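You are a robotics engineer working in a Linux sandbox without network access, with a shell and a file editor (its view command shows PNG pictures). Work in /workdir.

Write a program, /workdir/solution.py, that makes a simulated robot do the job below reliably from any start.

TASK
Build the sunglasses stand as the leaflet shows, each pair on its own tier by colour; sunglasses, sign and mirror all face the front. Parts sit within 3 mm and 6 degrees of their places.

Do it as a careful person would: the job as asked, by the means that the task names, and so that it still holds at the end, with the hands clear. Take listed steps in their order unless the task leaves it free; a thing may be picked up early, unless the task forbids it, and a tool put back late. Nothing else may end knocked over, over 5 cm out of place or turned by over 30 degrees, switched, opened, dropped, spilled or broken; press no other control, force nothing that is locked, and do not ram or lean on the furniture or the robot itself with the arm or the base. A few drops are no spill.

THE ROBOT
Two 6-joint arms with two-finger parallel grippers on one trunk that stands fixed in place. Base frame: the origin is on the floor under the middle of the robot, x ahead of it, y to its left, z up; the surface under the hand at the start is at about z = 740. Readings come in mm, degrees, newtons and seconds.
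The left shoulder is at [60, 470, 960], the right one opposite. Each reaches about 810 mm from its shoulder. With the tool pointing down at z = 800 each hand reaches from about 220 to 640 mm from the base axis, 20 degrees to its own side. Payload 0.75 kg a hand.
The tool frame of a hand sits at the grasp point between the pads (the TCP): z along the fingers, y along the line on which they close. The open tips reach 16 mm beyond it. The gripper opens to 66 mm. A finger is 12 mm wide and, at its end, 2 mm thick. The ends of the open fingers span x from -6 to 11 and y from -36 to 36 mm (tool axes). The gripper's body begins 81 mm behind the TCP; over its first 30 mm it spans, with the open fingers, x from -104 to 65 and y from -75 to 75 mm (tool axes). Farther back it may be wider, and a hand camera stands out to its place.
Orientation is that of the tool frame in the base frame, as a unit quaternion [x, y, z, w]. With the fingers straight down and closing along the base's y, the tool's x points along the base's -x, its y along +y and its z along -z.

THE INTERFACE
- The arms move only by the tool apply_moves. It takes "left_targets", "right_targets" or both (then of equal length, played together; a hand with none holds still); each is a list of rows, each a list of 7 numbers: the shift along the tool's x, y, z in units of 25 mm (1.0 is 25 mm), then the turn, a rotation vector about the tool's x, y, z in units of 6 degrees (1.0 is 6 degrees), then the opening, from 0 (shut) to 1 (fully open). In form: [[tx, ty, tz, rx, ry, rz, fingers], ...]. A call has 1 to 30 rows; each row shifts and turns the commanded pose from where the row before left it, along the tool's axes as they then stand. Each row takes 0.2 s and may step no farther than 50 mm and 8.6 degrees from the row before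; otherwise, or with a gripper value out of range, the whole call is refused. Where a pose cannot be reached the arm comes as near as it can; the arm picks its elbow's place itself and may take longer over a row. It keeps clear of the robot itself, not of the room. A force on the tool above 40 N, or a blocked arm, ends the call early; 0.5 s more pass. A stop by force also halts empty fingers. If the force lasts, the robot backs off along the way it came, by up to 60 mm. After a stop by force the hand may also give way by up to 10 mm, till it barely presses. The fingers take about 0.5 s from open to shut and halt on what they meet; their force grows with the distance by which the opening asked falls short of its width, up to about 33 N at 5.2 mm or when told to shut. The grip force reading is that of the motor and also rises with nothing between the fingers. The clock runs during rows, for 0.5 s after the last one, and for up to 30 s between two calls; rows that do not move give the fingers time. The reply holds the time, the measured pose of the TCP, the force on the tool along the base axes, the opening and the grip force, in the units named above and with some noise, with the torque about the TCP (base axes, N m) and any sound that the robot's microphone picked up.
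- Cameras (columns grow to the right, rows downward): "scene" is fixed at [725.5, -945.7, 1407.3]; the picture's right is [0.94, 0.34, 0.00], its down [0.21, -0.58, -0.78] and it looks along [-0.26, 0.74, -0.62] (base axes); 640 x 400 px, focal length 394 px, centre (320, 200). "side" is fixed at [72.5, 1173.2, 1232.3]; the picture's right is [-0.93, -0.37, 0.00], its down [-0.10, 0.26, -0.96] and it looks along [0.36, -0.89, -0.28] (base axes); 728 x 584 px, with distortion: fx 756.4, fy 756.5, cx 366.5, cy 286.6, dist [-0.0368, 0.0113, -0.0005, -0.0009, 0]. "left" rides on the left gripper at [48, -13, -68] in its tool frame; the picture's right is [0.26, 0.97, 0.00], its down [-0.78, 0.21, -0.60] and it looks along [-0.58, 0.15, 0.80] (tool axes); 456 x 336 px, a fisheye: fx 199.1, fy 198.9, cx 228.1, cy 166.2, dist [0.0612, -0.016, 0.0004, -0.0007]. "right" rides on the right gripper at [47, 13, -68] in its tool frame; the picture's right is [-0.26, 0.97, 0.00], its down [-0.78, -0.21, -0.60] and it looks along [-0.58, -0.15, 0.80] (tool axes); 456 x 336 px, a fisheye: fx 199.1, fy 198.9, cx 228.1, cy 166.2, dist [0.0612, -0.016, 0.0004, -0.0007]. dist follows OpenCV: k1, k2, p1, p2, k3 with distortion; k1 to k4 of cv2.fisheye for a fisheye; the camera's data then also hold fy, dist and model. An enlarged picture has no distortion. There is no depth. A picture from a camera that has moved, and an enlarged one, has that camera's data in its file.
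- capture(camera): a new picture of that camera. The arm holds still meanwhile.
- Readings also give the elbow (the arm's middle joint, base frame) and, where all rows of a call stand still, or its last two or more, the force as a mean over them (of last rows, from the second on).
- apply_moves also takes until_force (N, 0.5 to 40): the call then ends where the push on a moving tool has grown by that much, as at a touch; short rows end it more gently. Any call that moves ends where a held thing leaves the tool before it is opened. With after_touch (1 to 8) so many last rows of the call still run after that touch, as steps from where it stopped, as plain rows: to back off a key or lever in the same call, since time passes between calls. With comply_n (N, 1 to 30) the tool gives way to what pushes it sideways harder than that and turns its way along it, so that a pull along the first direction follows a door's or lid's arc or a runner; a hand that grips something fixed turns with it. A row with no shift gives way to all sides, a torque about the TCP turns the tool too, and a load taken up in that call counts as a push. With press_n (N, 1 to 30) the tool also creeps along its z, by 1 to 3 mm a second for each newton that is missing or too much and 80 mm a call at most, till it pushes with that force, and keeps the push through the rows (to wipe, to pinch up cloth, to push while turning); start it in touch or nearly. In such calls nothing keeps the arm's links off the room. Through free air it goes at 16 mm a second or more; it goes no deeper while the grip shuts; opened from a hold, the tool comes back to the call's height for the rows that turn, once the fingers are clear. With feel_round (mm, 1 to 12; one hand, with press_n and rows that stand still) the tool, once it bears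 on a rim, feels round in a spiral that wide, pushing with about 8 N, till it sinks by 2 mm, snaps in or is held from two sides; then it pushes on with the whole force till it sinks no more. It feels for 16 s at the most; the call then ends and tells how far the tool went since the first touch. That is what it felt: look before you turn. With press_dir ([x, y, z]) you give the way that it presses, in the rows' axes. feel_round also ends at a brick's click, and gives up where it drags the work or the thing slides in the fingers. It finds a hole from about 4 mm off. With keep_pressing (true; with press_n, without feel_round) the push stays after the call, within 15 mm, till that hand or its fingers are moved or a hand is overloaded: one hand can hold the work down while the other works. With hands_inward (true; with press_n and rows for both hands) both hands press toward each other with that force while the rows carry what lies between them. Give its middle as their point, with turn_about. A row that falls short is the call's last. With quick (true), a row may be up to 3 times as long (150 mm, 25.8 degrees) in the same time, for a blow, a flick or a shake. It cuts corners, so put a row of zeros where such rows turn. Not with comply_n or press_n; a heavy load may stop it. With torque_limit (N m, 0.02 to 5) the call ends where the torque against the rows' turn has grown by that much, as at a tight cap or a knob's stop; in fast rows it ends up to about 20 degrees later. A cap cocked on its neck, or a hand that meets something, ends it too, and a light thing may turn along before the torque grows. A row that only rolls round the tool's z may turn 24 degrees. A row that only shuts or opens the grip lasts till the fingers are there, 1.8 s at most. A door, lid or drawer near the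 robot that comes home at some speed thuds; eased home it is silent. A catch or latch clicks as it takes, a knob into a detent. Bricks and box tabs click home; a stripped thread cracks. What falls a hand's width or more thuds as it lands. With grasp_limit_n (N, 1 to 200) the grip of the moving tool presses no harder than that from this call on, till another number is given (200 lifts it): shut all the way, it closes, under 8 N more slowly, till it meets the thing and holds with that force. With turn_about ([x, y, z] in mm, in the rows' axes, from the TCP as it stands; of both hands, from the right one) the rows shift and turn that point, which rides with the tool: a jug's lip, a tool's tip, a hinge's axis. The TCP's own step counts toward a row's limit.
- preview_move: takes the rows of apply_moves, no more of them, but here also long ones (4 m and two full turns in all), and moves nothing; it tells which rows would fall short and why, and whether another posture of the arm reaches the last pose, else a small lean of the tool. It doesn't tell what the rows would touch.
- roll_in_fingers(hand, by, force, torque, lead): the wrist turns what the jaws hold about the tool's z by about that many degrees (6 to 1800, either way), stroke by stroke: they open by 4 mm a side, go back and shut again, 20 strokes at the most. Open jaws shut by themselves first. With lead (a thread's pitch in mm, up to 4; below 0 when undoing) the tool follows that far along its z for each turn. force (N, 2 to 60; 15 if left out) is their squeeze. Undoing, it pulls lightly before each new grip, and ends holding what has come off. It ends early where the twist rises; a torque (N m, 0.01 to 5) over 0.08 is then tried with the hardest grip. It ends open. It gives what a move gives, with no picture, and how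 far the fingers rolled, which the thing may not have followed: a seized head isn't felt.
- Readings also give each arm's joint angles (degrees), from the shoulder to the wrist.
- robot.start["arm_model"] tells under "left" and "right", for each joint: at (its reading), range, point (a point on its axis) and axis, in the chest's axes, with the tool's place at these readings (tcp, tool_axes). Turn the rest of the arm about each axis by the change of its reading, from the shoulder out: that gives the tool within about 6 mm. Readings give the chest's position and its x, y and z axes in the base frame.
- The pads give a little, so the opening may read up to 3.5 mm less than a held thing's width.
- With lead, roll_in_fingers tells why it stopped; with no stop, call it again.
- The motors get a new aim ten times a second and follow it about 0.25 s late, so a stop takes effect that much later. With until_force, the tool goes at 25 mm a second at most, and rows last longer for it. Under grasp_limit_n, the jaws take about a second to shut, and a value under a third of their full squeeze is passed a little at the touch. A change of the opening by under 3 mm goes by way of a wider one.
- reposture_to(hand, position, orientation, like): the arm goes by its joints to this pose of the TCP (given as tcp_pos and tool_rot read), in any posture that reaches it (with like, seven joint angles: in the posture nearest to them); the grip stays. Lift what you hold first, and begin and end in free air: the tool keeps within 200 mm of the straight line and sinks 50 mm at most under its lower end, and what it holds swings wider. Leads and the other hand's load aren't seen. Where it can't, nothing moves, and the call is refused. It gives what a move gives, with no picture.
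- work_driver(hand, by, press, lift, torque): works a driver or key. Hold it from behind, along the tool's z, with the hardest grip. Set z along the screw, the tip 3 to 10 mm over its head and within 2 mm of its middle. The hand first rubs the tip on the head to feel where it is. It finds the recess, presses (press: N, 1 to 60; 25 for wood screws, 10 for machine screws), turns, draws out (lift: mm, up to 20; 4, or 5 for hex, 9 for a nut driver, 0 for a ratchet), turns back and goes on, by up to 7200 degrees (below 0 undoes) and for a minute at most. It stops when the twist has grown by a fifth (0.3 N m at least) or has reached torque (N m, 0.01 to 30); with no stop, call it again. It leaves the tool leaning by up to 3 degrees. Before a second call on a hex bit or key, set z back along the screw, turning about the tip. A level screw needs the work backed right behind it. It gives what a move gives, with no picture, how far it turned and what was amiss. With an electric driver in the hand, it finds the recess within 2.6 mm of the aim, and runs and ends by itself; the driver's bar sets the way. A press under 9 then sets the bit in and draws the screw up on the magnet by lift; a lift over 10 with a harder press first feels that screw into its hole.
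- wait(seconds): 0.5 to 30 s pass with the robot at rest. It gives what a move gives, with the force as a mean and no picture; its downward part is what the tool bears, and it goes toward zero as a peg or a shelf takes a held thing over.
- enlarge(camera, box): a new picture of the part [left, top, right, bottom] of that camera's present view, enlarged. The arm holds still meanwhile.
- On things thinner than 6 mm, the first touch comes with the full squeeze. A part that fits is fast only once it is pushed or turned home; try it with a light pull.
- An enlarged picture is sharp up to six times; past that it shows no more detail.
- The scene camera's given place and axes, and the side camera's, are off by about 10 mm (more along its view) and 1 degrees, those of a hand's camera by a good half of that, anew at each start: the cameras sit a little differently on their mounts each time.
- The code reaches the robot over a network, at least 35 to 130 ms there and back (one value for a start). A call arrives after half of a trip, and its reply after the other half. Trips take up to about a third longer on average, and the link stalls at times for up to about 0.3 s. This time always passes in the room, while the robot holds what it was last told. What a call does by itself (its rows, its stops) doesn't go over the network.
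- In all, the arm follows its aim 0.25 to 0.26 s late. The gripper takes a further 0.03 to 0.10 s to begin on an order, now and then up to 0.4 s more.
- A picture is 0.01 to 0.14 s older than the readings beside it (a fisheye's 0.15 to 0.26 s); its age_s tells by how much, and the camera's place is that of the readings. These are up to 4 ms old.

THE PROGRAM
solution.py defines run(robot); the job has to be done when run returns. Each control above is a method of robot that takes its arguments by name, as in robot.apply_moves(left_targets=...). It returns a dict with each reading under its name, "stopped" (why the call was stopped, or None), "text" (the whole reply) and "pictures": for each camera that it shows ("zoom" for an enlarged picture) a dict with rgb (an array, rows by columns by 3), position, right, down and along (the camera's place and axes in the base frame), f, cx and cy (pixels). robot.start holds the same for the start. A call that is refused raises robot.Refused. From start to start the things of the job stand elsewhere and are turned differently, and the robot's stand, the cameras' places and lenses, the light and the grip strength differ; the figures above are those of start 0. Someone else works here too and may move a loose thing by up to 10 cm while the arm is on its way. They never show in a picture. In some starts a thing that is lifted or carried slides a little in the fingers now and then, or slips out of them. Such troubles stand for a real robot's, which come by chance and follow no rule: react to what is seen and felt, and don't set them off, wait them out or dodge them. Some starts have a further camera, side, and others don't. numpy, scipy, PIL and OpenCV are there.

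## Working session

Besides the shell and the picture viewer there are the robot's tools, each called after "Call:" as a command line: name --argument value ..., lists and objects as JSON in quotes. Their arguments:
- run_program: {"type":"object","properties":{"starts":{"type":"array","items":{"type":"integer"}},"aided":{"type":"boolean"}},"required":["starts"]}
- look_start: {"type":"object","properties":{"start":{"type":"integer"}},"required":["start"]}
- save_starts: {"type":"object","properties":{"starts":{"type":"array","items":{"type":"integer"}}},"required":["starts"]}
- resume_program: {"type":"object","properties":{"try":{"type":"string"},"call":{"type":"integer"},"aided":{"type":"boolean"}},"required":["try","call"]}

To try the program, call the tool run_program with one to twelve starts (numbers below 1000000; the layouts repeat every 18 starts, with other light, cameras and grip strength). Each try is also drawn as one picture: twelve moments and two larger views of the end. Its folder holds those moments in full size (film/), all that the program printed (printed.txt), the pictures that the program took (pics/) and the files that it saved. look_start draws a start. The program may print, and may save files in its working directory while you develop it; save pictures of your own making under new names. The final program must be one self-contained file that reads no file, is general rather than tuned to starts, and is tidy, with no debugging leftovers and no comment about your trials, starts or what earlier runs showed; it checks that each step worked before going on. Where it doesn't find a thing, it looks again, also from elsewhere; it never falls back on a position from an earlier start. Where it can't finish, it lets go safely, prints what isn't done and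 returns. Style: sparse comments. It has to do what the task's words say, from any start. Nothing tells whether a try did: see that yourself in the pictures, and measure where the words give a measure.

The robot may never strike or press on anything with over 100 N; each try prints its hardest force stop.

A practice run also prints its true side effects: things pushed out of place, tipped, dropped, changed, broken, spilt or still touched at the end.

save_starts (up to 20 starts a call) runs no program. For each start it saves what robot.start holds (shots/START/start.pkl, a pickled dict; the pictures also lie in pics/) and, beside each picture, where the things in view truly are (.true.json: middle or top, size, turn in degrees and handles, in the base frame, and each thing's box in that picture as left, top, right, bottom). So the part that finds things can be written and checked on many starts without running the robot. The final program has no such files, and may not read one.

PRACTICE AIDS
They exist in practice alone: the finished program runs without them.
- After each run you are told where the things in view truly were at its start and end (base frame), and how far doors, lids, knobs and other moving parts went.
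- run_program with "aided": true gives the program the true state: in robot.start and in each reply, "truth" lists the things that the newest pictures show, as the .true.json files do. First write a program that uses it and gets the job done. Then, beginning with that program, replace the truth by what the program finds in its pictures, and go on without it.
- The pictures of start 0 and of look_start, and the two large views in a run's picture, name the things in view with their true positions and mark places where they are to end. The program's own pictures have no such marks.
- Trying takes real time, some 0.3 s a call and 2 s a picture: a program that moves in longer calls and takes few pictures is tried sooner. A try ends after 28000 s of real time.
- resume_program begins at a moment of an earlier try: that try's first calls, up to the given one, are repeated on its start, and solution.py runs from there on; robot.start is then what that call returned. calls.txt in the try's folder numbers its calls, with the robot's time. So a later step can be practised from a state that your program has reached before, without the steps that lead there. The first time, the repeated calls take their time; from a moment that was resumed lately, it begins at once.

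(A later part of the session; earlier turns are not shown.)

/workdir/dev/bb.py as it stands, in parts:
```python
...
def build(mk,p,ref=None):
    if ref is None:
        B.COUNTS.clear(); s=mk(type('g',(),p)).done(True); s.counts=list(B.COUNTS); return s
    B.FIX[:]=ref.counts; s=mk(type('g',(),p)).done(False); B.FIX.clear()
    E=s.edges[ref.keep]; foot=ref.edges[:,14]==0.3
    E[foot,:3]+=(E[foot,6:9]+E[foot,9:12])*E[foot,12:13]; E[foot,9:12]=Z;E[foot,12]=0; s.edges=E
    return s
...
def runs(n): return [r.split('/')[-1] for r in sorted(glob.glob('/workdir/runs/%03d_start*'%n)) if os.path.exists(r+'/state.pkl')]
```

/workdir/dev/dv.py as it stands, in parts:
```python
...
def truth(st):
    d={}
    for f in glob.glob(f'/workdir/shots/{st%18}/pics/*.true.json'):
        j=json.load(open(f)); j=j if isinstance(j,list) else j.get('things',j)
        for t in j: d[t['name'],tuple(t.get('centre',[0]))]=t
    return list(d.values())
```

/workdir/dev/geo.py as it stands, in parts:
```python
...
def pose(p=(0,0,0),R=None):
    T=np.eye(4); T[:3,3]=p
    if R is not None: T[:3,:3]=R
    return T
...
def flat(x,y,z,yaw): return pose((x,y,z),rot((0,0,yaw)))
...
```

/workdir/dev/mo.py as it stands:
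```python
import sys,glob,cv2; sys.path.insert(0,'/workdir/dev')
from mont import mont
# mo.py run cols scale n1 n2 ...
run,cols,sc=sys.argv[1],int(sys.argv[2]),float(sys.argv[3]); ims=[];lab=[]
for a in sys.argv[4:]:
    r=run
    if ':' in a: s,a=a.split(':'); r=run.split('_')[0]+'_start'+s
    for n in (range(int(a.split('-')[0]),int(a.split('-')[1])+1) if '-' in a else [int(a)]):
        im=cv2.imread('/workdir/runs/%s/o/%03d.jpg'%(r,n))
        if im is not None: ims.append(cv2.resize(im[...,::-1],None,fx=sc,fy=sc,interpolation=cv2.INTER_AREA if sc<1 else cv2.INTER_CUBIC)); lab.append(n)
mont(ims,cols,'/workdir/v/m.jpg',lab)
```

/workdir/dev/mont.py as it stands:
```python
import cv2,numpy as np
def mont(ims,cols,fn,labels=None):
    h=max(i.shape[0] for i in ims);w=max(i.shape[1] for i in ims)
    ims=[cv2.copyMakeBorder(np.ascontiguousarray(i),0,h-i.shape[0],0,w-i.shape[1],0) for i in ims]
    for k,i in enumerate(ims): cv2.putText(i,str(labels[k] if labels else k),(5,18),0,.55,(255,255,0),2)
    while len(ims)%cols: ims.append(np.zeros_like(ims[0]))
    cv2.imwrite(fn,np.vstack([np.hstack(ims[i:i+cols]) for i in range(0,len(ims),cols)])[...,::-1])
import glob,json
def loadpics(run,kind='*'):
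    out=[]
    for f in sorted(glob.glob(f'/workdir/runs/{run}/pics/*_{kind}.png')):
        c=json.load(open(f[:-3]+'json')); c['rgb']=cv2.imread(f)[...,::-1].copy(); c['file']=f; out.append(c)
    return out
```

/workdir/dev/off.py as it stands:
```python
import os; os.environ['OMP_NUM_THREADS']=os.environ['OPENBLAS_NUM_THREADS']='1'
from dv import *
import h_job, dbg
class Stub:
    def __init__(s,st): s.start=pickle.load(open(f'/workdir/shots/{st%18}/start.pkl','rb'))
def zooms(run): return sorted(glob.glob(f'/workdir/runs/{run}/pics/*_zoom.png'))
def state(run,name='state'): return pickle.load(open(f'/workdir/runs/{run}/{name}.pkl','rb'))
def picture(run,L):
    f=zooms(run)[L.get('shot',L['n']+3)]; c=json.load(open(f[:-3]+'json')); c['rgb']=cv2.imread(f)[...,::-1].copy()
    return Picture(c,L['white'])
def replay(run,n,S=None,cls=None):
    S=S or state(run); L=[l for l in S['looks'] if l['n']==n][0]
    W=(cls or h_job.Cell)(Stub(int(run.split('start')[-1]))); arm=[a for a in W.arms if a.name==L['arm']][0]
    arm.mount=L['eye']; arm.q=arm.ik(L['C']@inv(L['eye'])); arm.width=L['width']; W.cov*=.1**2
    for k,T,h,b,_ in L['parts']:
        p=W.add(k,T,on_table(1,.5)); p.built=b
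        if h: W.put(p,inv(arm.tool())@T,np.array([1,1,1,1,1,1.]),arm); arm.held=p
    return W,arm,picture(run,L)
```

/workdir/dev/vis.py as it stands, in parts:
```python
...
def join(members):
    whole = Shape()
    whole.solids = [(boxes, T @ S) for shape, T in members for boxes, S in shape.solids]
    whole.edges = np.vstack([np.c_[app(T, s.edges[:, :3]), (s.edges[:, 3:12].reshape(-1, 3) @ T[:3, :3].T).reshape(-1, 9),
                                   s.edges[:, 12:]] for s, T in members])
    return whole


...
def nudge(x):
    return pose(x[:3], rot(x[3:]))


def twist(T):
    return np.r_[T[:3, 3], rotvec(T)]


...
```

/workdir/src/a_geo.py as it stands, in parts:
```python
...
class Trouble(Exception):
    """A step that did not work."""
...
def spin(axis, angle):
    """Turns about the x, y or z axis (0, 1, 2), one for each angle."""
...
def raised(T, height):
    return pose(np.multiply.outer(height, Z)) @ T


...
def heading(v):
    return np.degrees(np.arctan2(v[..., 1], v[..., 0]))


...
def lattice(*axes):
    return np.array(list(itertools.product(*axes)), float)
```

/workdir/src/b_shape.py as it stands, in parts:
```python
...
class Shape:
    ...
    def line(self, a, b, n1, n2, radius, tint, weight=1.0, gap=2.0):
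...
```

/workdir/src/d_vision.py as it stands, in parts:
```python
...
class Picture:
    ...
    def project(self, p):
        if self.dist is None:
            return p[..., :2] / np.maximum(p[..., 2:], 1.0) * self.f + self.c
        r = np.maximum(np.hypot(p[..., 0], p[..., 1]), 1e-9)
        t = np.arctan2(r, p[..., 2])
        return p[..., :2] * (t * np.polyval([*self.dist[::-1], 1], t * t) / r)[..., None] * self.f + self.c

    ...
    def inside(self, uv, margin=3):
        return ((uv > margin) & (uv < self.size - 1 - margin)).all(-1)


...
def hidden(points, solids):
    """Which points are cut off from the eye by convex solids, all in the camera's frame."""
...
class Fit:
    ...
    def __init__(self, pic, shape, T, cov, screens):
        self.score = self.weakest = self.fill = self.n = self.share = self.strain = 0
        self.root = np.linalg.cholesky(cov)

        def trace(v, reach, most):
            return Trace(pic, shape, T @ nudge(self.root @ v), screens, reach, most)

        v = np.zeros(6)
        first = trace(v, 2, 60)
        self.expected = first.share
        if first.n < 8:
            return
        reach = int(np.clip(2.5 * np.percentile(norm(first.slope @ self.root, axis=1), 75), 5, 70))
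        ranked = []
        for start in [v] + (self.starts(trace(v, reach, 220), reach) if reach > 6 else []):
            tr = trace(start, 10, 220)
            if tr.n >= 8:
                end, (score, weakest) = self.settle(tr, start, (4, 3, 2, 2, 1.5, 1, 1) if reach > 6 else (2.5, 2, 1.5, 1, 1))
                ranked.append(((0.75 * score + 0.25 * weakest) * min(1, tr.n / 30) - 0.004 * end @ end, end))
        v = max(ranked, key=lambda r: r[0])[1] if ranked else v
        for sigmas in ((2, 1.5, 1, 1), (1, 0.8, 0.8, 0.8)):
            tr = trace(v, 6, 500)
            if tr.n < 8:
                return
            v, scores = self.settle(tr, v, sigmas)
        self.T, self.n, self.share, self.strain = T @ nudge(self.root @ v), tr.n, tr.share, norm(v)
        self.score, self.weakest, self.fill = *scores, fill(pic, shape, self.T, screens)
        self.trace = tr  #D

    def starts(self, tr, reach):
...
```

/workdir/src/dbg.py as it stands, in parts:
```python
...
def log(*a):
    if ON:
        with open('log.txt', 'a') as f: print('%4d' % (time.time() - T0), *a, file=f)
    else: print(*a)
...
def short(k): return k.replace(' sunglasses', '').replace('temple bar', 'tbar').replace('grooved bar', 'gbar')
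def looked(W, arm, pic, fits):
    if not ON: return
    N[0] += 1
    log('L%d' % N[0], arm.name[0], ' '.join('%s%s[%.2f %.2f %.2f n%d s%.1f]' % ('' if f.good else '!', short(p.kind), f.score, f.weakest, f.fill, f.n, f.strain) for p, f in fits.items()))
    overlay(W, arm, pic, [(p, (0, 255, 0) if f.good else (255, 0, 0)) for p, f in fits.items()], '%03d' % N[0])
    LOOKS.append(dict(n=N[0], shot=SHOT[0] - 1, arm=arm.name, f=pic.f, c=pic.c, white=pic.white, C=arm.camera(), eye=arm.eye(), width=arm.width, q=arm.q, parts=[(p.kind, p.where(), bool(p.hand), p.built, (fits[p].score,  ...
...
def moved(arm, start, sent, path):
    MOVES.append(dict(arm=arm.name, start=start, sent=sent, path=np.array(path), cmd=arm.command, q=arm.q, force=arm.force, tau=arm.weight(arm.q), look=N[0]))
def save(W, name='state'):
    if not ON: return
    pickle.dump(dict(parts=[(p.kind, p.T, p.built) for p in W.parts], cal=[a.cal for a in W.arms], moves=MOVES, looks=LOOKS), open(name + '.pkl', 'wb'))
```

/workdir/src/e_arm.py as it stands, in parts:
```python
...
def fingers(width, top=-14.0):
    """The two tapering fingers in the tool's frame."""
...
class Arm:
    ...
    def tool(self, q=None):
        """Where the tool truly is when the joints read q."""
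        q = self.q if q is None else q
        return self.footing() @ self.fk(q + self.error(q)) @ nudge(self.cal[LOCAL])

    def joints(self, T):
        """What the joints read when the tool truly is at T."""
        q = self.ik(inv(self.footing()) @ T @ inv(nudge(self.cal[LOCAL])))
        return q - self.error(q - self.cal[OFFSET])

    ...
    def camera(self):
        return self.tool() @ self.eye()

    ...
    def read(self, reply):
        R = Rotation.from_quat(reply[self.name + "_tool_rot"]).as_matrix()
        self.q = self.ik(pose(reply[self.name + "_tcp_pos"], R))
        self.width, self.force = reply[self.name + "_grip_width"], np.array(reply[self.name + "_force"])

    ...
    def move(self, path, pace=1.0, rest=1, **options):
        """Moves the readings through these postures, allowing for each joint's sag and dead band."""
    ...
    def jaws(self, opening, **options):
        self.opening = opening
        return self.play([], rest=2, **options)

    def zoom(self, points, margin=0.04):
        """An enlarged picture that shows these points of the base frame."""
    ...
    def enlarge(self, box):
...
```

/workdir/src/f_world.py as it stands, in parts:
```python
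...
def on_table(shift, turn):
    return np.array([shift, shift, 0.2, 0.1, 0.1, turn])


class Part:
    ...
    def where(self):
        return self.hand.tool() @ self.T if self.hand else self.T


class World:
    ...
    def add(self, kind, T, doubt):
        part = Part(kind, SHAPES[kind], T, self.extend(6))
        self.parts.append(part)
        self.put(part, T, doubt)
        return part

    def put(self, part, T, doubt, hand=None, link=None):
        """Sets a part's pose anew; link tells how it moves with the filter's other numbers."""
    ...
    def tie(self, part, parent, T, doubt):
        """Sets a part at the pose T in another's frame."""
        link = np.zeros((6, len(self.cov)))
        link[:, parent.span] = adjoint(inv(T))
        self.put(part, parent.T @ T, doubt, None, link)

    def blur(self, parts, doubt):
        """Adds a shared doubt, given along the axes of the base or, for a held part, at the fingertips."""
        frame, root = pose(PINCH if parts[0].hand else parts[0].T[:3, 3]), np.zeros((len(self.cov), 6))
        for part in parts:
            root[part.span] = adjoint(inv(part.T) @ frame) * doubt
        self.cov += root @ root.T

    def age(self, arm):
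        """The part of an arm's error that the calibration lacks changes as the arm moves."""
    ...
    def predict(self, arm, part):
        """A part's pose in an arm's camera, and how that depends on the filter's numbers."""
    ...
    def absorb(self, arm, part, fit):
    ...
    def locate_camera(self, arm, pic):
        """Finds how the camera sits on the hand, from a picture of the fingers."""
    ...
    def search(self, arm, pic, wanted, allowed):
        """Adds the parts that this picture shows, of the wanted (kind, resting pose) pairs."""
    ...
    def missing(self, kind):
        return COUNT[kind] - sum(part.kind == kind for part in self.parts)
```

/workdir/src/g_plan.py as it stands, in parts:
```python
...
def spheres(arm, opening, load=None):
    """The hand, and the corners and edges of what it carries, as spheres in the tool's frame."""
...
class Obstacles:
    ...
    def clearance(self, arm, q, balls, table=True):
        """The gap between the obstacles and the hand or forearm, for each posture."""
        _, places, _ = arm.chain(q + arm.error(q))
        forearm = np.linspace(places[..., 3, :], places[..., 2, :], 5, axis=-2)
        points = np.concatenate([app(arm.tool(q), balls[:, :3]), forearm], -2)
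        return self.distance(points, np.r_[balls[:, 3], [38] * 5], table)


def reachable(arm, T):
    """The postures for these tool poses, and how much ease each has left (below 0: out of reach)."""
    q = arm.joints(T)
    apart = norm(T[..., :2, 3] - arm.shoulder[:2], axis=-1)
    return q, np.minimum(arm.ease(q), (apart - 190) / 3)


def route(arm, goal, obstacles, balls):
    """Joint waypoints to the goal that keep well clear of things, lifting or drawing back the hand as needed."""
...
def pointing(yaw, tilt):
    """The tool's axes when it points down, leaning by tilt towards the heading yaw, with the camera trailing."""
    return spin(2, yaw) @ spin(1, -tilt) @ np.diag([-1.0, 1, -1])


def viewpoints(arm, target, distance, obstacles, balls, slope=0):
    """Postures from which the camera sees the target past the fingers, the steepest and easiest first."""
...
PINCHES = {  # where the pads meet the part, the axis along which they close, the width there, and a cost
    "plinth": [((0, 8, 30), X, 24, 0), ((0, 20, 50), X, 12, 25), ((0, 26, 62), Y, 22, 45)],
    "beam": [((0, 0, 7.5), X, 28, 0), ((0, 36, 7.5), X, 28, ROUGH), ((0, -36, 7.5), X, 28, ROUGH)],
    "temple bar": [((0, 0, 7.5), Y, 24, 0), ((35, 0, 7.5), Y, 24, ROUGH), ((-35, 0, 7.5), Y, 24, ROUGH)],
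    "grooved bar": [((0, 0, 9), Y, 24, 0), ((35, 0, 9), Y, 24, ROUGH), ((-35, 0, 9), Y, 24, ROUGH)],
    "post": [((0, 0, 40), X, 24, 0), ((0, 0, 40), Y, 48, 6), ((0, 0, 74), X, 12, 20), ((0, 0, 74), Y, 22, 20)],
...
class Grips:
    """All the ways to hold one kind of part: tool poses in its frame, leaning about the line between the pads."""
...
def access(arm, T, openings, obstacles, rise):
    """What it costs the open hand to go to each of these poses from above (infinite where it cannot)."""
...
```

```bash
cd /workdir/src; cat > h_cell.py <<'E'
from g_plan import *  #D
import dbg  #D

# ---------------------------------------------------------------- looking and moving

class Cell(World):
    """The two arms at the table: they look, find things and move without touching them."""

    def __init__(self, robot):
        super().__init__([Arm(robot, "right"), Arm(robot, "left")])
        self.lost = []
        for arm in self.arms:
            arm.home = arm.ik(pose((310, arm.side * 540, 1040), pointing(arm.side * 15, 0)))

    def obstacles(self, *but, more=()):
        return Obstacles([(part.shape, part.T) for part in self.parts if not part.hand and part not in but] + [*more])

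    def hand(self, arm):
        return spheres(arm, max(arm.opening, arm.width), arm.held and (arm.held.shape, arm.held.T))

    def travel(self, arm, goal):
        for other in self.arms:
            if other is not arm and abs(other.q - other.home).max() > 5 and goal is not arm.home:
                self.travel(other, other.home)
        path = route(arm, goal, self.obstacles(), self.hand(arm))
        if not path:
            raise Trouble("no free way for the %s arm" % arm.name)
        if arm.move(path):
            raise Trouble("the %s arm was stopped on its way" % arm.name)

    def reach(self, arm, T, pace=0.5, step=12):
        """Moves the tool to the pose T in a straight line."""
        here = arm.tool()
        way = twist(inv(here) @ T)
        n = 1 + int(max(norm(way[:3]) / step, norm(way[3:]) / 4))
        q, ease = reachable(arm, np.array([here @ nudge(way * (i + 1) / n) for i in range(n)]))
        if ease.min() < -9:
            raise Trouble("out of the %s arm's reach" % arm.name)
        if arm.move(q, pace):
            raise Trouble("the %s arm was stopped" % arm.name)

    def look(self, arm, points, *first):
        """Takes a picture of these points and refines the poses of the known parts in it; tells which fitted."""
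        pic = arm.zoom(points)
        self.age(arm)
        middle, fits, absent = np.mean(points, 0), {}, []
        nearest = sorted(self.parts, key=lambda p: norm(app(p.where(), p.shape.centre) - middle))
        for part in [*first, *(p for p in nearest if p not in first and p.hand in (None, arm))]:
            cam = app(self.predict(arm, part)[0], part.shape.edges[::9, :3])
            if len(fits) < 7 and (pic.inside(pic.project(cam)) & (cam[:, 2] > 15)).mean() > 0.25 * (part not in first):
                fits[part] = fit = self.track(arm, pic, part)
                if not (fit.good or part.built or part.hand) and fit.expected > 0.5 and fit.score < 0.3:
                    absent.append(part)
        dbg.looked(self, arm, pic, fits)  #D
        for part in absent:
            self.forget(part)
        if any(self.missing(kind) for kind in SHAPES):
            self.discover(arm, pic)
        return [part for part, fit in fits.items() if fit.good]

    def track(self, arm, pic, part):
        """Fits a part where it should be; failing that, a loose or held part is sought a little farther off."""
        fit = self.fit(arm, pic, part)
        if not fit.good and not part.built and (fit.expected > 0.4 or part.hand):
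            before = self.cov.copy()
            self.blur([part], np.array([6, 1, 6, 4, 12, 3]) if part.hand else on_table(9, 7))
            wider = self.fit(arm, pic, part)
            if wider.good and wider.score > 0.42:
                fit = wider
                dbg.log("  wider", part.kind)  #D
            else:
                self.cov = before
        if fit.good:
            self.absorb(arm, part, fit)
        return fit

    def forget(self, part):
        dbg.log("  forget", part.kind, part.where()[:3, 3])  #D
        self.lost.append(part.where()[:3, 3])
        self.parts.remove(part)

    def view(self, target, distance, slope=0, skip=0):
        """Takes the better placed arm to where it sees the target; tells which, or None."""
        obstacles = self.obstacles()
        options = [(cost + 15 * (arm.side * target[1] < 0), i, q) for i, arm in enumerate(self.arms) for cost, q in
                   itertools.islice(viewpoints(arm, target, distance, obstacles, self.hand(arm), slope), skip, skip + 1)]
        if not options:
            return None
        _, i, q = min(options, key=lambda option: option[0])
        self.travel(self.arms[i], q)
        return self.arms[i]

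    def scan(self, target, distance=330, slope=0, skip=0, span=0.58):
        arm = self.view(target, distance, slope, skip)
        if arm:
            self.look(arm, target + span * distance * lattice((-1, 1), (-1, 1), (0,)) @ arm.camera()[:3, :3].T)

    def discover(self, arm, pic):
        wanted = [(kind, pose((0, 0, HOLDER_TOP * (kind == "mirror")))) for kind in SHAPES
                  if self.missing(kind) and kind not in ("holder", "sign")]
        found = self.search(arm, pic, wanted, lambda xy: (abs(xy - [540, -60]) < [340, 720]).all(1))
        for mirror in (part for part in found if part.kind == "mirror"):
            for kind, place in (("holder", (0, -HOLDER_SLOT, -HOLDER_TOP)), ("sign", (0, -2 * HOLDER_SLOT, 0))):
                if self.missing(kind):
                    self.tie(self.add(kind, mirror.T, np.ones(6)), mirror, pose(place), on_table(1, 1))
        dbg.found(self, arm, pic, found)  #D

    def survey(self):
        for arm in self.arms:
            for opening in (24, OPEN):
                arm.jaws(opening)
                self.locate_camera(arm, arm.enlarge([120, 60, 336, 276]))
        for x, y in [(360, 330), (380, 110), (560, 110), (560, 350)]:
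            self.scan(np.array([x, y, TABLE + 15]))
        for y in (240, 450, 0, -250, -500):
            if self.missing("leaflet"):
                self.scan(np.array([740, y, TABLE + 130]), 500, 65, span=0.7)
        for x, y in [(560, -110), (360, -130), (350, -350), (370, -550), (530, -520), (520, -320), (690, -520),
                     (690, -310), (690, -110)]:
            self.scan(np.array([x, y, TABLE + 15]))
        self.find_missing()

    def find_missing(self):
        """Looks for what is missing, first near where it was lost, then all over and from other sides."""
        spots = lattice((330, 490, 650), range(450, -601, -175), (TABLE + 15,))
        for distance, slope, skip in ((330, 0, 0), (300, 30, 1), (420, 50, 2)):
            near = self.lost[-1] if self.lost else np.array([400, 500, 0])
            for spot in [near * [1, 1, 0] + spots[0] * Z, *sorted(spots, key=lambda spot: norm((spot - near)[:2]))]:
                if not any(self.missing(kind) for kind in SHAPES):
                    return
                self.scan(spot, distance, slope, skip)
E
git rm -q --cached h_job.py 2>/dev/null; rm h_job.py
python - <<'E'
s=open('d_vision.py').read()
s=s.replace("""        self.trace = tr  #D
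""","""        self.good = self.score > 0.3 and self.weakest > 0.15 and self.fill > 0.3 and self.n > 25 and self.strain < 4.5
        self.trace = tr  #D
""").replace("self.score = self.weakest = self.fill = self.n = self.share = self.strain = 0","self.good = self.score = self.weakest = self.fill = self.n = self.share = self.strain = 0")
open('d_vision.py','w').write(s)
E
cat > i_hands.py <<'E'
from h_cell import *  #D

# ---------------------------------------------------------------- picking and placing

GRIPS = {kind: Grips(kind) for kind in PINCHES}
HOVER = 55


class Hands(Cell):
    """Picks parts up, sets them down and fits them into one another."""

    def costs(self, part, T, obstacles, rise=HOVER):
        """What each grip of each arm costs on a part that lies at T."""
        grips = GRIPS[part.kind]
        return np.array([access(arm, T @ grips.poses, grips.openings, obstacles, rise) for arm in self.arms]) + grips.costs

    def watch(self, arm, part, *others, around=None):
        points = app(part.where(), part.shape.corners)
        if around is not None:
            points = np.r_[points, app(around, lattice((-45, 45), (-45, 45), (-25, 10)))]
        return self.look(arm, points, part, *others)

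    def pick(self, part, arm, g):
        grips, planned = GRIPS[part.kind], part.T
        grip, width, arm.opening = grips.poses[g], grips.widths[g], grips.openings[g]
        dbg.log("PICK", part.kind, arm.name, g, part.T[:3, 3], "tilt", np.degrees(np.arcsin(grip[2, 0])).round())  #D
        self.travel(arm, arm.joints(raised(part.T @ grip, HOVER)))
        self.blur([part], on_table(1, 1))
        if part not in self.watch(arm, part):
            raise Trouble("the %s is not where it was" % part.kind)
        if not np.isfinite(access(arm, (part.T @ grip)[None], grips.openings[[g]], self.obstacles(part), HOVER)[0]):
            raise Trouble("the %s has moved" % part.kind)
        self.reach(arm, raised(part.T @ grip, 25))
        self.reach(arm, raised(part.T @ grip, 5))
        self.watch(arm, part)
        for _ in range(4):
            self.reach(arm, part.T @ grip)
            miss = app(inv(part.T) @ arm.tool(), PINCH) - app(grip, PINCH)
            dbg.log("  at grip", miss)  #D
            if norm(miss[:2]) < 2 and abs(miss[2]) < 1.2:
                break
        arm.jaws(0)
        dbg.log("  width", arm.width, width)  #D
        if not -4.5 < arm.width - width < 2 or arm.width < 1:
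            arm.jaws(grips.openings[g])
            self.reach(arm, raised(arm.tool(), HOVER))
            raise Trouble("the fingers missed the %s" % part.kind)
        shift = app(inv(arm.tool()) @ part.T, app(grip, PINCH)) - PINCH
        self.put(part, pose(shift * [1, 0, 1]) @ inv(grip), np.array([1.5, 0.7, 1.5, 1.5, 2, 1]), arm)
        arm.held = part
        self.reach(arm, raised(arm.tool(), HOVER - 10))
        self.check_held(arm)
        dbg.log("  held", twist(pose(-PINCH) @ part.T @ grip @ pose(PINCH)))  #D

    def check_held(self, arm, *others, around=None):
        seen = self.watch(arm, arm.held, *others, around=around)
        if arm.held not in seen:
            raise Trouble("the %s does not show in the hand" % arm.held.kind)
        return seen

    def carry(self, arm, goal, height, **options):
        self.reach(arm, goal @ pose(height * Z) @ inv(arm.held.T), **options)
        miss = twist(inv(goal) @ arm.held.where())
        dbg.log("  carry %.1f" % height, miss, arm.force)  #D
        return miss

    def release(self, arm, opening):
        part, T = arm.held, arm.held.where()
        arm.jaws(opening)
        arm.held = None
        self.put(part, T, np.array([2, 2, 2, 1, 1, 1.5]))
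        return part

    def set_down(self, arm, goal, opening):
        self.travel(arm, arm.joints(raised(goal, 35) @ inv(arm.held.T)))
        self.blur([arm.held], np.array([0.7, 0.2, 0.7, 0.5, 1.5, 0.5]))
        self.check_held(arm)
        for height in (15, 4, -1.5):
            miss = self.carry(arm, goal, height, pace=0.2)
        if miss[2] > 0.8:
            self.carry(arm, goal, -3.5, pace=0.2)
        part = self.release(arm, opening)
        self.put(part, flat(*part.T[:2, 3], TABLE, heading(part.T[:3, 0])), on_table(3, 2))
        self.reach(arm, raised(arm.tool(), HOVER))
        self.watch(arm, part)

    def peek(self, arm, goal, height, parent):
        """The posture beside the goal from which the camera sees most of what is to take the held part."""
        points = app(parent.T, parent.shape.edges[:, :3])
        points = points[np.argsort(norm(points - goal[:3, 3] - 15 * Z, axis=1))[:200:2]]
        shifts = np.r_[[0 * X], 45 * spin(2, np.arange(0, 360, 45))[:, :, 0]] + height * Z
        T = goal @ pose(shifts) @ inv(arm.held.T)
        q, ease = reachable(arm, T)
        solids = np.r_[moved(arm.held.shape.screen, arm.held.T), fingers(arm.width, -60).screen]
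        shows = [1 - hidden(app(inv(t @ arm.eye()), points), moved(solids, inv(arm.eye()))).mean() for t in T]
        free = (ease > 0) & (self.obstacles().clearance(arm, q, self.hand(arm)) > 12)
        return q[np.argmax(np.where(free, shows, 0) + 0.05 * (np.arange(len(q)) == 0))]

    def insert(self, arm, parent, place, depth, opening):
        """Fits the held part at its place in the parent's frame."""
        part, stand = arm.held, [p for p in self.parts if p.built]
        self.travel(arm, self.peek(arm, parent.T @ place, depth + 28, parent))
        self.blur([part], np.array([0.7, 0.2, 0.7, 0.5, 1.5, 0.5]))
        self.blur(stand, on_table(1, 0.5))
        if parent not in self.check_held(arm, parent, around=parent.T @ place):
            raise Trouble("the %s does not show" % parent.kind)
        self.carry(arm, parent.T @ place, depth + 24)
        for attempt in range(8):
            self.carry(arm, parent.T @ place, depth + 12, pace=0.2)
            self.check_held(arm, parent, around=parent.T @ place)
            for height in (7, 4, 2, 2, 2):
                miss = self.carry(arm, parent.T @ place, depth + height, pace=0.2)
                if height == 2 and norm(miss[:2]) < 0.5:
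                    break
            miss = self.carry(arm, parent.T @ place, max(depth - 7, -1), pace=0.1, step=3)
            self.blur([part], np.array([0.3, 0.1, 0.3, 0.3, 0.7, 0.3]))
            self.blur(stand, on_table(0.5, 0.3))
            self.check_held(arm, parent, around=parent.T @ place)
            miss = twist(inv(parent.T @ place) @ part.where())
            dbg.log("  try", attempt, "seen", miss)  #D
            if miss[2] < depth - 2.5:
                break
        else:
            raise Trouble("the %s does not go in" % part.kind)
        for height in (-1, -3, -6):
            miss = self.carry(arm, parent.T @ place, height, pace=0.12, step=5)
            if miss[2] < 0.5:
                break
        self.release(arm, opening)
        self.reach(arm, raised(arm.tool(), 30))
        self.blur(stand, on_table(1, 0.7))
        self.watch(arm, part, parent, around=parent.T @ place)
        miss = twist(inv(parent.T @ place) @ part.T)
        dbg.log("  RESULT", part.kind, attempt, miss)  #D
        self.tie(part, parent, place @ flat(0, 0, 0, miss[5]), np.array([0.2, 0.2, 0.1, 0.1, 0.1, 0.3]))
        part.built = True
        self.reach(arm, raised(arm.tool(), 30))
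E
cat > j_job.py <<'E'
from i_hands import *  #D

# ---------------------------------------------------------------- the job

def stand_at(T):
    poses = [T]
    for _, parent, place, _ in STEPS[1:]:
        poses.append(poses[parent] @ pose(place))
    return [(SHAPES[step[0]], T) for step, T in zip(STEPS, poses)]


def turns(kind):
    return [np.eye(4), flat(0, 0, 0, 180)][:2 if SHAPES[kind].period == 180 else 1]


class Job(Hands):
    def __init__(self, robot):
        super().__init__(robot)
        self.stand, self.site = [], None

    def loose(self, kind=None):
        return [p for p in self.parts if not p.built and p.kind in PINCHES and kind in (None, p.kind)]

    def in_the_way(self, site):
        """The loose parts that stand on the site or too near it."""
        def gap(part):
            local = app(inv(site) @ part.T, part.shape.edges[::4, :3])
            margin = np.where(local[:, 2] > 35, 45, 0)
            return (norm(np.maximum(abs(local[:, :2] - [0, 5]) - [62, 92], 0), axis=1) - margin).min()
        return [part for part in self.loose() if part.kind != "plinth" and gap(part) < 14]

    def choose_site(self):
        sites = [flat(x, y, TABLE, yaw) for x, y, yaw in lattice((345, 365, 385, 405), range(-120, 1, 20), (-98, -90, -82))]
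        return min(sites, key=lambda T: len(self.in_the_way(T)) + norm(T[:2, 3] - [365, -65]) / 90 + abs(T[0, 0]) * 2)

    def shift(self, part, onward=None):
        """Moves a part to a free spot off the site from which it can be picked up for its onward way."""
        grips, others = GRIPS[part.kind], self.obstacles(part)
        taking = self.costs(part, part.T, others)
        later = self.obstacles(part, more=stand_at(self.site))
        spots = np.c_[RNG.uniform(300, 620, 1500), RNG.uniform(-680, 480, 1500), np.full(1500, TABLE)]
        spots = pose(spots, spin(2, RNG.uniform(0, 360, 1500)))
        outline = app(spots, part.shape.edges[::len(part.shape.edges) // 40, :3])
        room = later.distance(outline, table=False)
        far = norm(spots[:, :2, 3] - part.T[:2, 3], axis=1)
        bound = 0.02 * far + 0.8 * (50 - room) + np.where((room > 20) & (outline[..., 0].min(1) > 255), 0, np.inf)
        best = (np.inf,)
        for i in np.argsort(bound)[:150]:
            if bound[i] + taking.min() > best[0] - 25:
                break
            there = self.costs(part, spots[i], later)
            cost = taking + there - grips.costs
            total = bound[i] + cost.min() + (there + (np.where(grips.firm, 0, np.inf) if onward is None else onward)).min()
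            if total < best[0]:
                best = total, spots[i], *np.unravel_index(cost.argmin(), cost.shape)
        if not np.isfinite(best[0]):
            raise Trouble("no way to move the %s" % part.kind)
        _, spot, a, g = best
        dbg.log("SHIFT", part.kind, part.T[:2, 3], spot[:2, 3], round(best[0]))  #D
        self.pick(part, self.arms[a], g)
        self.set_down(self.arms[a], spot, grips.openings[g])

    def bring(self, kind, goal, depth):
        """Picks up a part of this kind so that it can go to the goal; tells the arm, the turn and the opening."""
        grips, turned = GRIPS[kind], turns(kind)
        for _ in range(3):
            options = []
            for part in self.loose(kind):
                others = self.obstacles(part)
                placing = np.array([self.costs(part, goal @ turn, others, depth + 30) for turn in turned]) - grips.costs
                placing[..., ~grips.firm] = np.inf
                taking = self.costs(part, part.T, others)
                options.append(((taking + placing).min(), taking.min(), part, taking + placing, placing.min(0)))
            cost, _, part, total, placing = min(options, key=lambda option: option[:2])
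            if cost < (placing + grips.costs).min() + 45:
                t, a, g = np.unravel_index(total.argmin(), total.shape)
                self.pick(part, self.arms[a], g)
                return self.arms[a], turned[t], grips.openings[g]
            self.shift(part, placing)
        raise Trouble("no way to bring the %s" % kind)

    def lay_plinth(self):
        self.site = self.choose_site()
        dbg.log("SITE", self.site[:2, 3], heading(self.site[:3, 0]), [p.kind for p in self.in_the_way(self.site)])  #D
        while self.in_the_way(self.site):
            self.shift(min(self.in_the_way(self.site), key=lambda p: self.costs(p, p.T, self.obstacles(p)).min()))
        arm, _, opening = self.bring("plinth", self.site, 0)
        plinth = arm.held
        self.set_down(arm, self.site, opening)
        plinth.built = True
        self.stand.append(plinth)

    def add_part(self, kind, parent, place, depth):
        parent, plinth = self.stand[parent], self.stand[0]
        upright = next(turn for turn in (np.eye(4), flat(0, 0, 0, 180)) if (parent.T @ turn)[:3, 0] @ plinth.T[:3, 0] > 0)
        place = upright @ pose(place)
        place = place @ flat(0, 0, 0, np.clip(heading((inv(parent.T @ place) @ plinth.T)[:3, 0]), -0.5, 0.5))
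        arm, turn, opening = self.bring(kind, parent.T @ place, depth)
        part = arm.held
        self.insert(arm, parent, place @ turn, depth, opening)
        self.stand.append(part)


def run(robot):
    job = Job(robot)
    try:
        job.survey()
        dbg.save(job, "survey")  #D
        job.lay_plinth()
        for step in STEPS[1:]:
            job.add_part(*step)
    except Trouble as trouble:
        print("Not done:", trouble)
    finally:  #D
        dbg.save(job)  #D
E
sed -i 's/h_job/j_job/' ../solution.py; sed -i 's/import h_job, dbg/import h_cell as h_job, dbg/' ../dev/off.py
cat > ../dev/fake.py <<'E'
from off import *
import j_job as J, e_arm, traceback
e_arm.FRICTION[:]=0; e_arm.SAG[:]=0
NAME={'stand plinth':'plinth','tier beam':'beam','stand post':'post'}
class Robot(Stub):
    def __init__(s,st):
        super().__init__(st); s.T={n:pose(s.start[n+'_tcp_pos'],Rotation.from_quat(s.start[n+'_tool_rot']).as_matrix()) for n in('left','right')}; s.t=0; s.grab=0
    def apply_moves(s,left_targets=None,right_targets=None,**o):
        n='left' if left_targets else 'right'; rows=left_targets or right_targets; s.t+=.2*len(rows)+.7
        for r in rows: s.T[n]=s.T[n]@nudge(np.array(r[:6])*[25,25,25,6,6,6])
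        return {n+'_tcp_pos':s.T[n][:3,3],n+'_tool_rot':Rotation.from_matrix(s.T[n][:3,:3]).as_quat(),n+'_grip_width':r[6]*66 or s.grab,n+'_force':[0,0,0],'stopped':None,'text':''}
class Fake(J.Job):
    def look(s,arm,points,*first): arm.robot.t+=1.5; return list(first)
    def pick(s,part,arm,g,*a):
        arm.robot.grab=J.GRIPS[part.kind].widths[g]-1; s.n+=1; s.note.append('%s%s%d'%(dbg.short(part.kind)[:4],arm.name[0].upper(),np.degrees(np.arcsin(J.GRIPS[part.kind].poses[g][2,0])).round())); return super().pick(part,arm,g,*a)
    def set_down(s,*a): s.note[-1]='('+s.note[-1]+')'; return super().set_down(*a)
EXTRA=pickle.load(open('/workdir/dev/extra.pkl','rb')) if os.path.exists('/workdir/dev/extra.pkl') else {}
def make(st):
    W=Fake(Robot(st)); W.n=0; W.note=[]
    for t in truth(st):
        k=NAME.get(t['name'],t['name'])
        if 'sungl' in k: k={762:'yellow',761:'teal',763:'pink'}[round(t['centre'][2])]+' sunglasses'
        W.add(k,flat(*t['centre'][:2],TABLE,t['yaw']),on_table(1,1))
    for k,T in EXTRA[st%18].items(): W.add(k,T,on_table(1,1))
    return W
if __name__=='__main__':
    v=len(sys.argv)>2
    if not v: dbg.log=lambda *a:None
    for st in eval(sys.argv[1]):
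        if st%18 not in EXTRA: continue
        W=make(st); t=time.time(); err=''
        try: W.build() if hasattr(W,'build') else (W.lay_plinth(),[W.add_part(*s) for s in STEPS[1:]])
        except Trouble as e: err='TROUBLE '+str(e)
        print(st,'cpu %.0f robot %.0f picks %d'%(time.time()-t,W.arms[0].robot.t,W.n),W.site[:2,3],err,' '.join(W.note),flush=True)
E
cat > ../dev/extra.py <<'E'
from off import *
fn='/workdir/dev/extra.pkl'; E=pickle.load(open(fn,'rb')) if os.path.exists(fn) else {}
for f in sorted(glob.glob('/workdir/runs/*/survey.pkl')):
    st=int(f.split('start')[1].split('/')[0])%18; d={k:T for k,T,_ in pickle.load(open(f,'rb'))['parts'] if k in('cap','sign','mirror','holder','leaflet')}
    if len(d)==5: E[st]=d
pickle.dump(E,open(fn,'wb')); print(sorted(E))
E
cd ../dev; python - <<'E'
from bb import *
E={}
L={20:(706,193,-87),21:(679,257,-99),23:(688,172,-90),24:(761,213,-91),25:(725,166,-88),26:(669,248,-94),27:(715,320,-90),0:(679,230,-98),1:(702,162,-88)}
for r in runs(8)+runs(9):
    st=int(r.split('start')[1]); d={k:T for k,T,_ in state(r)['parts'] if k in('cap','sign','mirror','holder')}
    if st==22: continue
    if st<2:
        m=flat(578,267,758,-106) if st==0 else flat(628,344,758,-90); d.update(mirror=m,sign=m@pose((0,-50,0)),holder=m@pose((0,-25,-18)))
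    d['leaflet']=flat(*L[st][:2],TABLE,L[st][2]); E[st%18]=d
pickle.dump(E,open('/workdir/dev/extra.pkl','wb'))
E
timeout 550 python fake.py "range(10)"
```

```text
0 cpu 9 robot 492 picks 13 [365. -80.] TROUBLE no way to move the grooved bar (tealL0) (postL0) (postL9) (postL18) (plinR0) signL9 beamR9 tbarR0 gbarR0 yellL9 postR0 beamR0 tbarR0
1 cpu 8 robot 443 picks 11 [365. -40.] TROUBLE no way to move the grooved bar (tealR-36) (postL0) (plinR9) signL0 beamR0 tbarR9 gbarR45 yellL0 postR0 beamR0 tbarR9
2 cpu 8 robot 503 picks 13 [345. -40.] TROUBLE no way to move the grooved bar (gbarR0) (postL45) (postL36) (plinL-45) signL0 beamR0 tbarR0 gbarR0 yellL0 postR0 (beamR27) beamR0 tbarR9
3 cpu 8 robot 645 picks 16 [365. -40.] TROUBLE no way to move the temple bar (postR0) (postL18) (postL-9) (plinR9) signL0 beamR0 tbarR9 gbarR18 yellL0 postR0 beamR0 tbarR9 gbarR-27 tealL9 postL36 beamR9
5 cpu 7 robot 386 picks 10 [ 365. -100.] TROUBLE no way to move the temple bar (postL0) (postR-9) (plinR0) signL18 beamR0 tbarR0 gbarR0 yellL18 postR-9 beamR0
6 cpu 8 robot 592 picks 15 [345. -40.] TROUBLE no way to move the beam (tealL0) (postL18) (postL9) (plinR0) signL0 beamR0 tbarR0 gbarR0 yellL0 postR0 beamR0 tbarR36 gbarR18 tealL-9 postL18
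7 cpu 10 robot 942 picks 24 [345. -20.] TROUBLE no way to move the grooved bar (tealL0) (postL18) (postL36) (postR9) (postR18) (postR9) (postR9) (postR27) (pinkL0) (plinR45) (plinR9) signL9 beamR0 tbarR9 gbarR0 yellL0 postR0 beamR0 tbarR9 gbarR36 tealL0 postL36 beamR18 tbarR18
8 cpu 8 robot 549 picks 14 [ 405. -120.] TROUBLE no way to move the temple bar (gbarR-9) (plinR0) signL27 beamR0 tbarR0 gbarR0 yellL27 postR0 beamR0 tbarR9 gbarR0 tealR0 postR-9 beamR36
9 cpu 3 robot 66 picks 2 [365. -20.] TROUBLE no way to move the plinth (beamR0) (postL9)
```

Call:
run_program --starts '[28,29]'

```text
start 28: the program ran to its end; ended at 86 s after 66 calls; force stops 1, the hardest at 40 N; side effects: cs base is still touched; cs base does not stay where it was left; picture: runs/010_start28/film.png
truly, at the start (base frame, mm): stand plinth middle [446.0, -86.0, 777.0], turned 87.0 degrees; tier beam middle [323.0, -506.0, 752.0], turned 133.0 degrees; grooved bar middle [617.0, 12.0, 747.0], turned -88.0 degrees; temple bar middle [449.0, -490.0, 748.0], turned -79.0 degrees; show sunglasses middle [459.0, 312.0, 762.0], turned -119.0 degrees; stand post middle [519.0, 113.0, 786.0], turned 148.0 degrees; tier beam middle [354.0, -302.0, 752.0], turned -93.0 degrees; grooved bar middle [378.0, -216.0, 747.0], turned -151.0 degrees; temple bar middle [522.0, -429.0, 748.0], turned -99.0 degrees; show sunglasses middle [307.0, 134.0, 761.0], turned -98.0 degrees; stand post middle [609.0, -155.0, 786.0], turned 87.0 degrees; tier beam middle [344.0, -360.0, 752.0], turned -82.0 degrees; grooved bar middle [535.0, -242.0, 747.0], turned 57.0 degrees; temple bar middle [733.0, -437.0, 748.0], turned 72.0 degrees; show sunglasses middle [446.0, 115.0, 763.0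], turned -98.0 degrees; stand post middle [300.0, -138.0, 786.0], turned -74.0 degrees
truly, at the end (base frame, mm): stand plinth middle [427.0, -106.0, 788.0], turned 92.0 degrees; tier beam middle [323.0, -506.0, 752.0], turned 133.0 degrees; grooved bar middle [617.0, 12.0, 747.0], turned -88.0 degrees; temple bar middle [449.0, -490.0, 748.0], turned -79.0 degrees; show sunglasses middle [459.0, 312.0, 762.0], turned -119.0 degrees; stand post middle [519.0, 113.0, 786.0], turned 148.0 degrees; tier beam middle [354.0, -302.0, 752.0], turned -93.0 degrees; grooved bar middle [378.0, -216.0, 747.0], turned -151.0 degrees; temple bar middle [522.0, -429.0, 748.0], turned -99.0 degrees; show sunglasses middle [307.0, 134.0, 761.0], turned -98.0 degrees; stand post middle [609.0, -155.0, 786.0], turned 87.0 degrees; tier beam middle [344.0, -360.0, 752.0], turned -82.0 degrees; grooved bar middle [535.0, -242.0, 747.0], turned 57.0 degrees; temple bar middle [733.0, -437.0, 748.0], turned 72.0 degrees; show sunglasses middle [446.0, 115.0, 763.0], turned -98.0 degrees; stand post middle [625.0, -362.0, 786.0], turned -125.0 degrees
STOP stopped in row 4 (right hand): the force on the tool passed its limit at 40 N (the readings are from after the stop); the commanded pose is now the measured one []
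Not done: the right arm was stopped on its way

start 29: the program ran to its end; ended at 122 s after 86 calls; force stops 1, the hardest at 40 N; side effects: cs base is still touched; picture: runs/010_start29/film.png
truly, at the start (base frame, mm): stand plinth middle [499.0, 6.0, 777.0], turned -5.0 degrees; tier beam middle [347.0, -131.0, 752.0], turned 95.0 degrees; grooved bar middle [507.0, -197.0, 747.0], turned -83.0 degrees; temple bar middle [666.0, -130.0, 748.0], turned 54.0 degrees; show sunglasses middle [358.0, 385.0, 762.0], turned -103.0 degrees; stand post middle [352.0, 83.0, 786.0], turned 33.0 degrees; tier beam middle [371.0, -211.0, 752.0], turned -90.0 degrees; grooved bar middle [740.0, -292.0, 747.0], turned -159.0 degrees; temple bar middle [533.0, -405.0, 748.0], turned -98.0 degrees; show sunglasses middle [344.0, 206.0, 761.0], turned -109.0 degrees; stand post middle [382.0, 14.0, 786.0], turned -33.0 degrees; tier beam middle [357.0, -265.0, 752.0], turned -92.0 degrees; grooved bar middle [329.0, -371.0, 747.0], turned 29.0 degrees; temple bar middle [750.0, -377.0, 748.0], turned -3.0 degrees; show sunglasses middle [499.0, 196.0, 763.0], turned -90.0 degrees; stand post middle [284.0, 45.0, 786.0], turned -11.0 degrees
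truly, at the end (base frame, mm): stand plinth middle [482.0, -10.0, 780.0], turned -3.0 degrees; tier beam middle [346.0, -468.0, 752.0], turned 128.0 degrees; grooved bar middle [507.0, -197.0, 747.0], turned -83.0 degrees; temple bar middle [666.0, -130.0, 748.0], turned 54.0 degrees; show sunglasses middle [358.0, 385.0, 762.0], turned -103.0 degrees; stand post middle [352.0, 83.0, 786.0], turned 33.0 degrees; tier beam middle [371.0, -211.0, 752.0], turned -90.0 degrees; grooved bar middle [740.0, -292.0, 747.0], turned -159.0 degrees; temple bar middle [533.0, -405.0, 748.0], turned -98.0 degrees; show sunglasses middle [344.0, 206.0, 761.0], turned -109.0 degrees; stand post middle [422.0, 178.0, 786.0], turned 79.0 degrees; tier beam middle [357.0, -265.0, 752.0], turned -92.0 degrees; grooved bar middle [329.0, -371.0, 747.0], turned 29.0 degrees; temple bar middle [750.0, -377.0, 748.0], turned -3.0 degrees; show sunglasses middle [499.0, 196.0, 763.0], turned -90.0 degrees; stand post middle [284.0, 45.0, 786.0], turned -11.0 degrees
STOP stopped in row 3 (right hand): the force on the tool passed its limit at 40 N (the readings are from after the stop); the commanded pose is now the measured one []
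Not done: the right arm was stopped on its way
```

```bash
cd /workdir/runs; for s in 28 29; do sed -n '/SITE/,$p' 010_start$s/log.txt | cut -c1-190 | (if [ $s = 29 ]; then tail -14; else cat; fi); tail -4 010_start$s/calls.txt | cut -c1-260; done; cd ../dev; python mo.py 010_start28 4 0.8 $(ls ../runs/010_start28/o | tail -8 | sed 's/.jpg//;s/^0*//')
```

```text
  60 SITE [365. -80.] -90.0 ['post']
  60 SHIFT post [ 294.6 -137.4] [ 617.4 -361.3] 12
  60 PICK post right 8 [ 294.6 -137.4  740. ] tilt 0.0
  66 L15 r post[0.49 0.38 0.96 n202 s1.4]
  69 L16 r post[0.37 0.36 0.90 n206 s1.2]
  70   at grip [-0.1  0.4  1.1]
  71   width 22.8 24
  74 L17 r post[0.44 0.29 0.88 n178 s0.7]
  74   held [-1.2 -0.1  0.9 -0.2 -0.2 -0. ]
  79 L18 r post[0.45 0.39 0.95 n178 s0.5] cap[0.71 0.57 0.97 n51 s1.3] !tbar[0.00 0.00 0.00 n0 s0.0] gbar[0.70 0.61 0.91 n86 s0.3] !post[0.00 0.00 0.00 n0 s0.0] gbar[0.71 0.34 0.87 n190 s0.8
  81   carry 15.0 [-2.3 -2.  16.5 -0.3  0.5  0.2] [1.9 0.8 1.9]
  82   carry 4.0 [-1.6 -0.9  5.9  0.2  0.3  0.1] [ 2.  -0.2  2. ]
  83   carry -1.5 [-2.1  0.7  1.5  0.2  0.3  0.1] [-10.6  -2.4   1.6]
  85   carry -3.5 [-2.7  2.4  0.9  0.6  0.7 -0.2] [9.5 3.1 9.9]
  88 L19 r post[0.50 0.39 0.98 n228 s1.4]
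  88 PICK plinth right 8 [441.  -84.4 739.9] tilt 0.0
  92 L20 r plinth[0.56 0.54 0.98 n338 s1.1] gbar[0.63 0.49 0.86 n123 s0.5]
  95 L21 r plinth[0.60 0.59 0.96 n388 s1.1] gbar[0.65 0.42 0.97 n145 s0.6] !gbar[0.00 0.00 0.00 n0 s0.0] post[0.75 0.59 0.88 n72 s0.4] !gbar[0.00 0.00 0.00 n0 s0.0] !cap[0.00 0.00 0.00 n0 s0
  95   at grip [-1.3 -1.1  1. ]
  97   width 23.7 24
 100 L22 r plinth[0.57 0.55 0.92 n333 s0.7] gbar[0.68 0.45 0.97 n221 s2.7] !gbar[0.00 0.00 0.00 n0 s0.0] post[0.64 0.55 0.83 n76 s1.8] !gbar[0.00 0.00 0.00 n0 s0.0] !cap[0.00 0.00 0.00 n0 s0
 100   held [ 1.2  0.   0.9 -0.4 -1.8 -0.2]
63 82.3 s apply_moves
64 84.1 s apply_moves
65 84.1 s enlarge
66 85.5 s apply_moves
 110 L22 r beam[0.51 0.37 0.91 n274 s0.5] beam[0.61 0.44 0.96 n219 s0.7] beam[0.71 0.68 0.99 n224 s0.6] !cap[0.00 0.00 0.00 n0 s0.0]
 110   held [ 1.7 -0.2 -0.3 -0.5  0.3 -0.1]
 116 L23 r beam[0.51 0.39 0.90 n274 s0.4]
 118   carry 15.0 [ 2.7 -0.3 14.4  0.  -0.4 -0.4] [1.4 0.3 1.3]
 120   carry 4.0 [ 1.1 -1.   3.3 -0.2 -0.   0.3] [0.5 0.5 1.6]
 121   carry -1.5 [ 0.4  0.4 -0.6  0.3 -0.1  0.2] [-5.3  0.6  9.1]
 124 L24 r beam[0.57 0.39 0.96 n303 s1.1]
 124 PICK plinth right 12 [496.2   3.6 740.1] tilt 36.0
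 130 L25 r plinth[0.51 0.50 0.78 n442 s1.7]
 132 L26 r plinth[0.53 0.42 0.91 n456 s2.2]
 132   at grip [ 0.9 -0.4  0.6]
 133   width 23.7 24
 136 L27 r plinth[0.53 0.44 0.93 n374 s1.5]
 136   held [-0.7 -0.2  0.8 -1.1  3.6 -0.5]
83 119.0 s apply_moves
84 120.7 s apply_moves
85 120.8 s enlarge
86 122.2 s apply_moves
```

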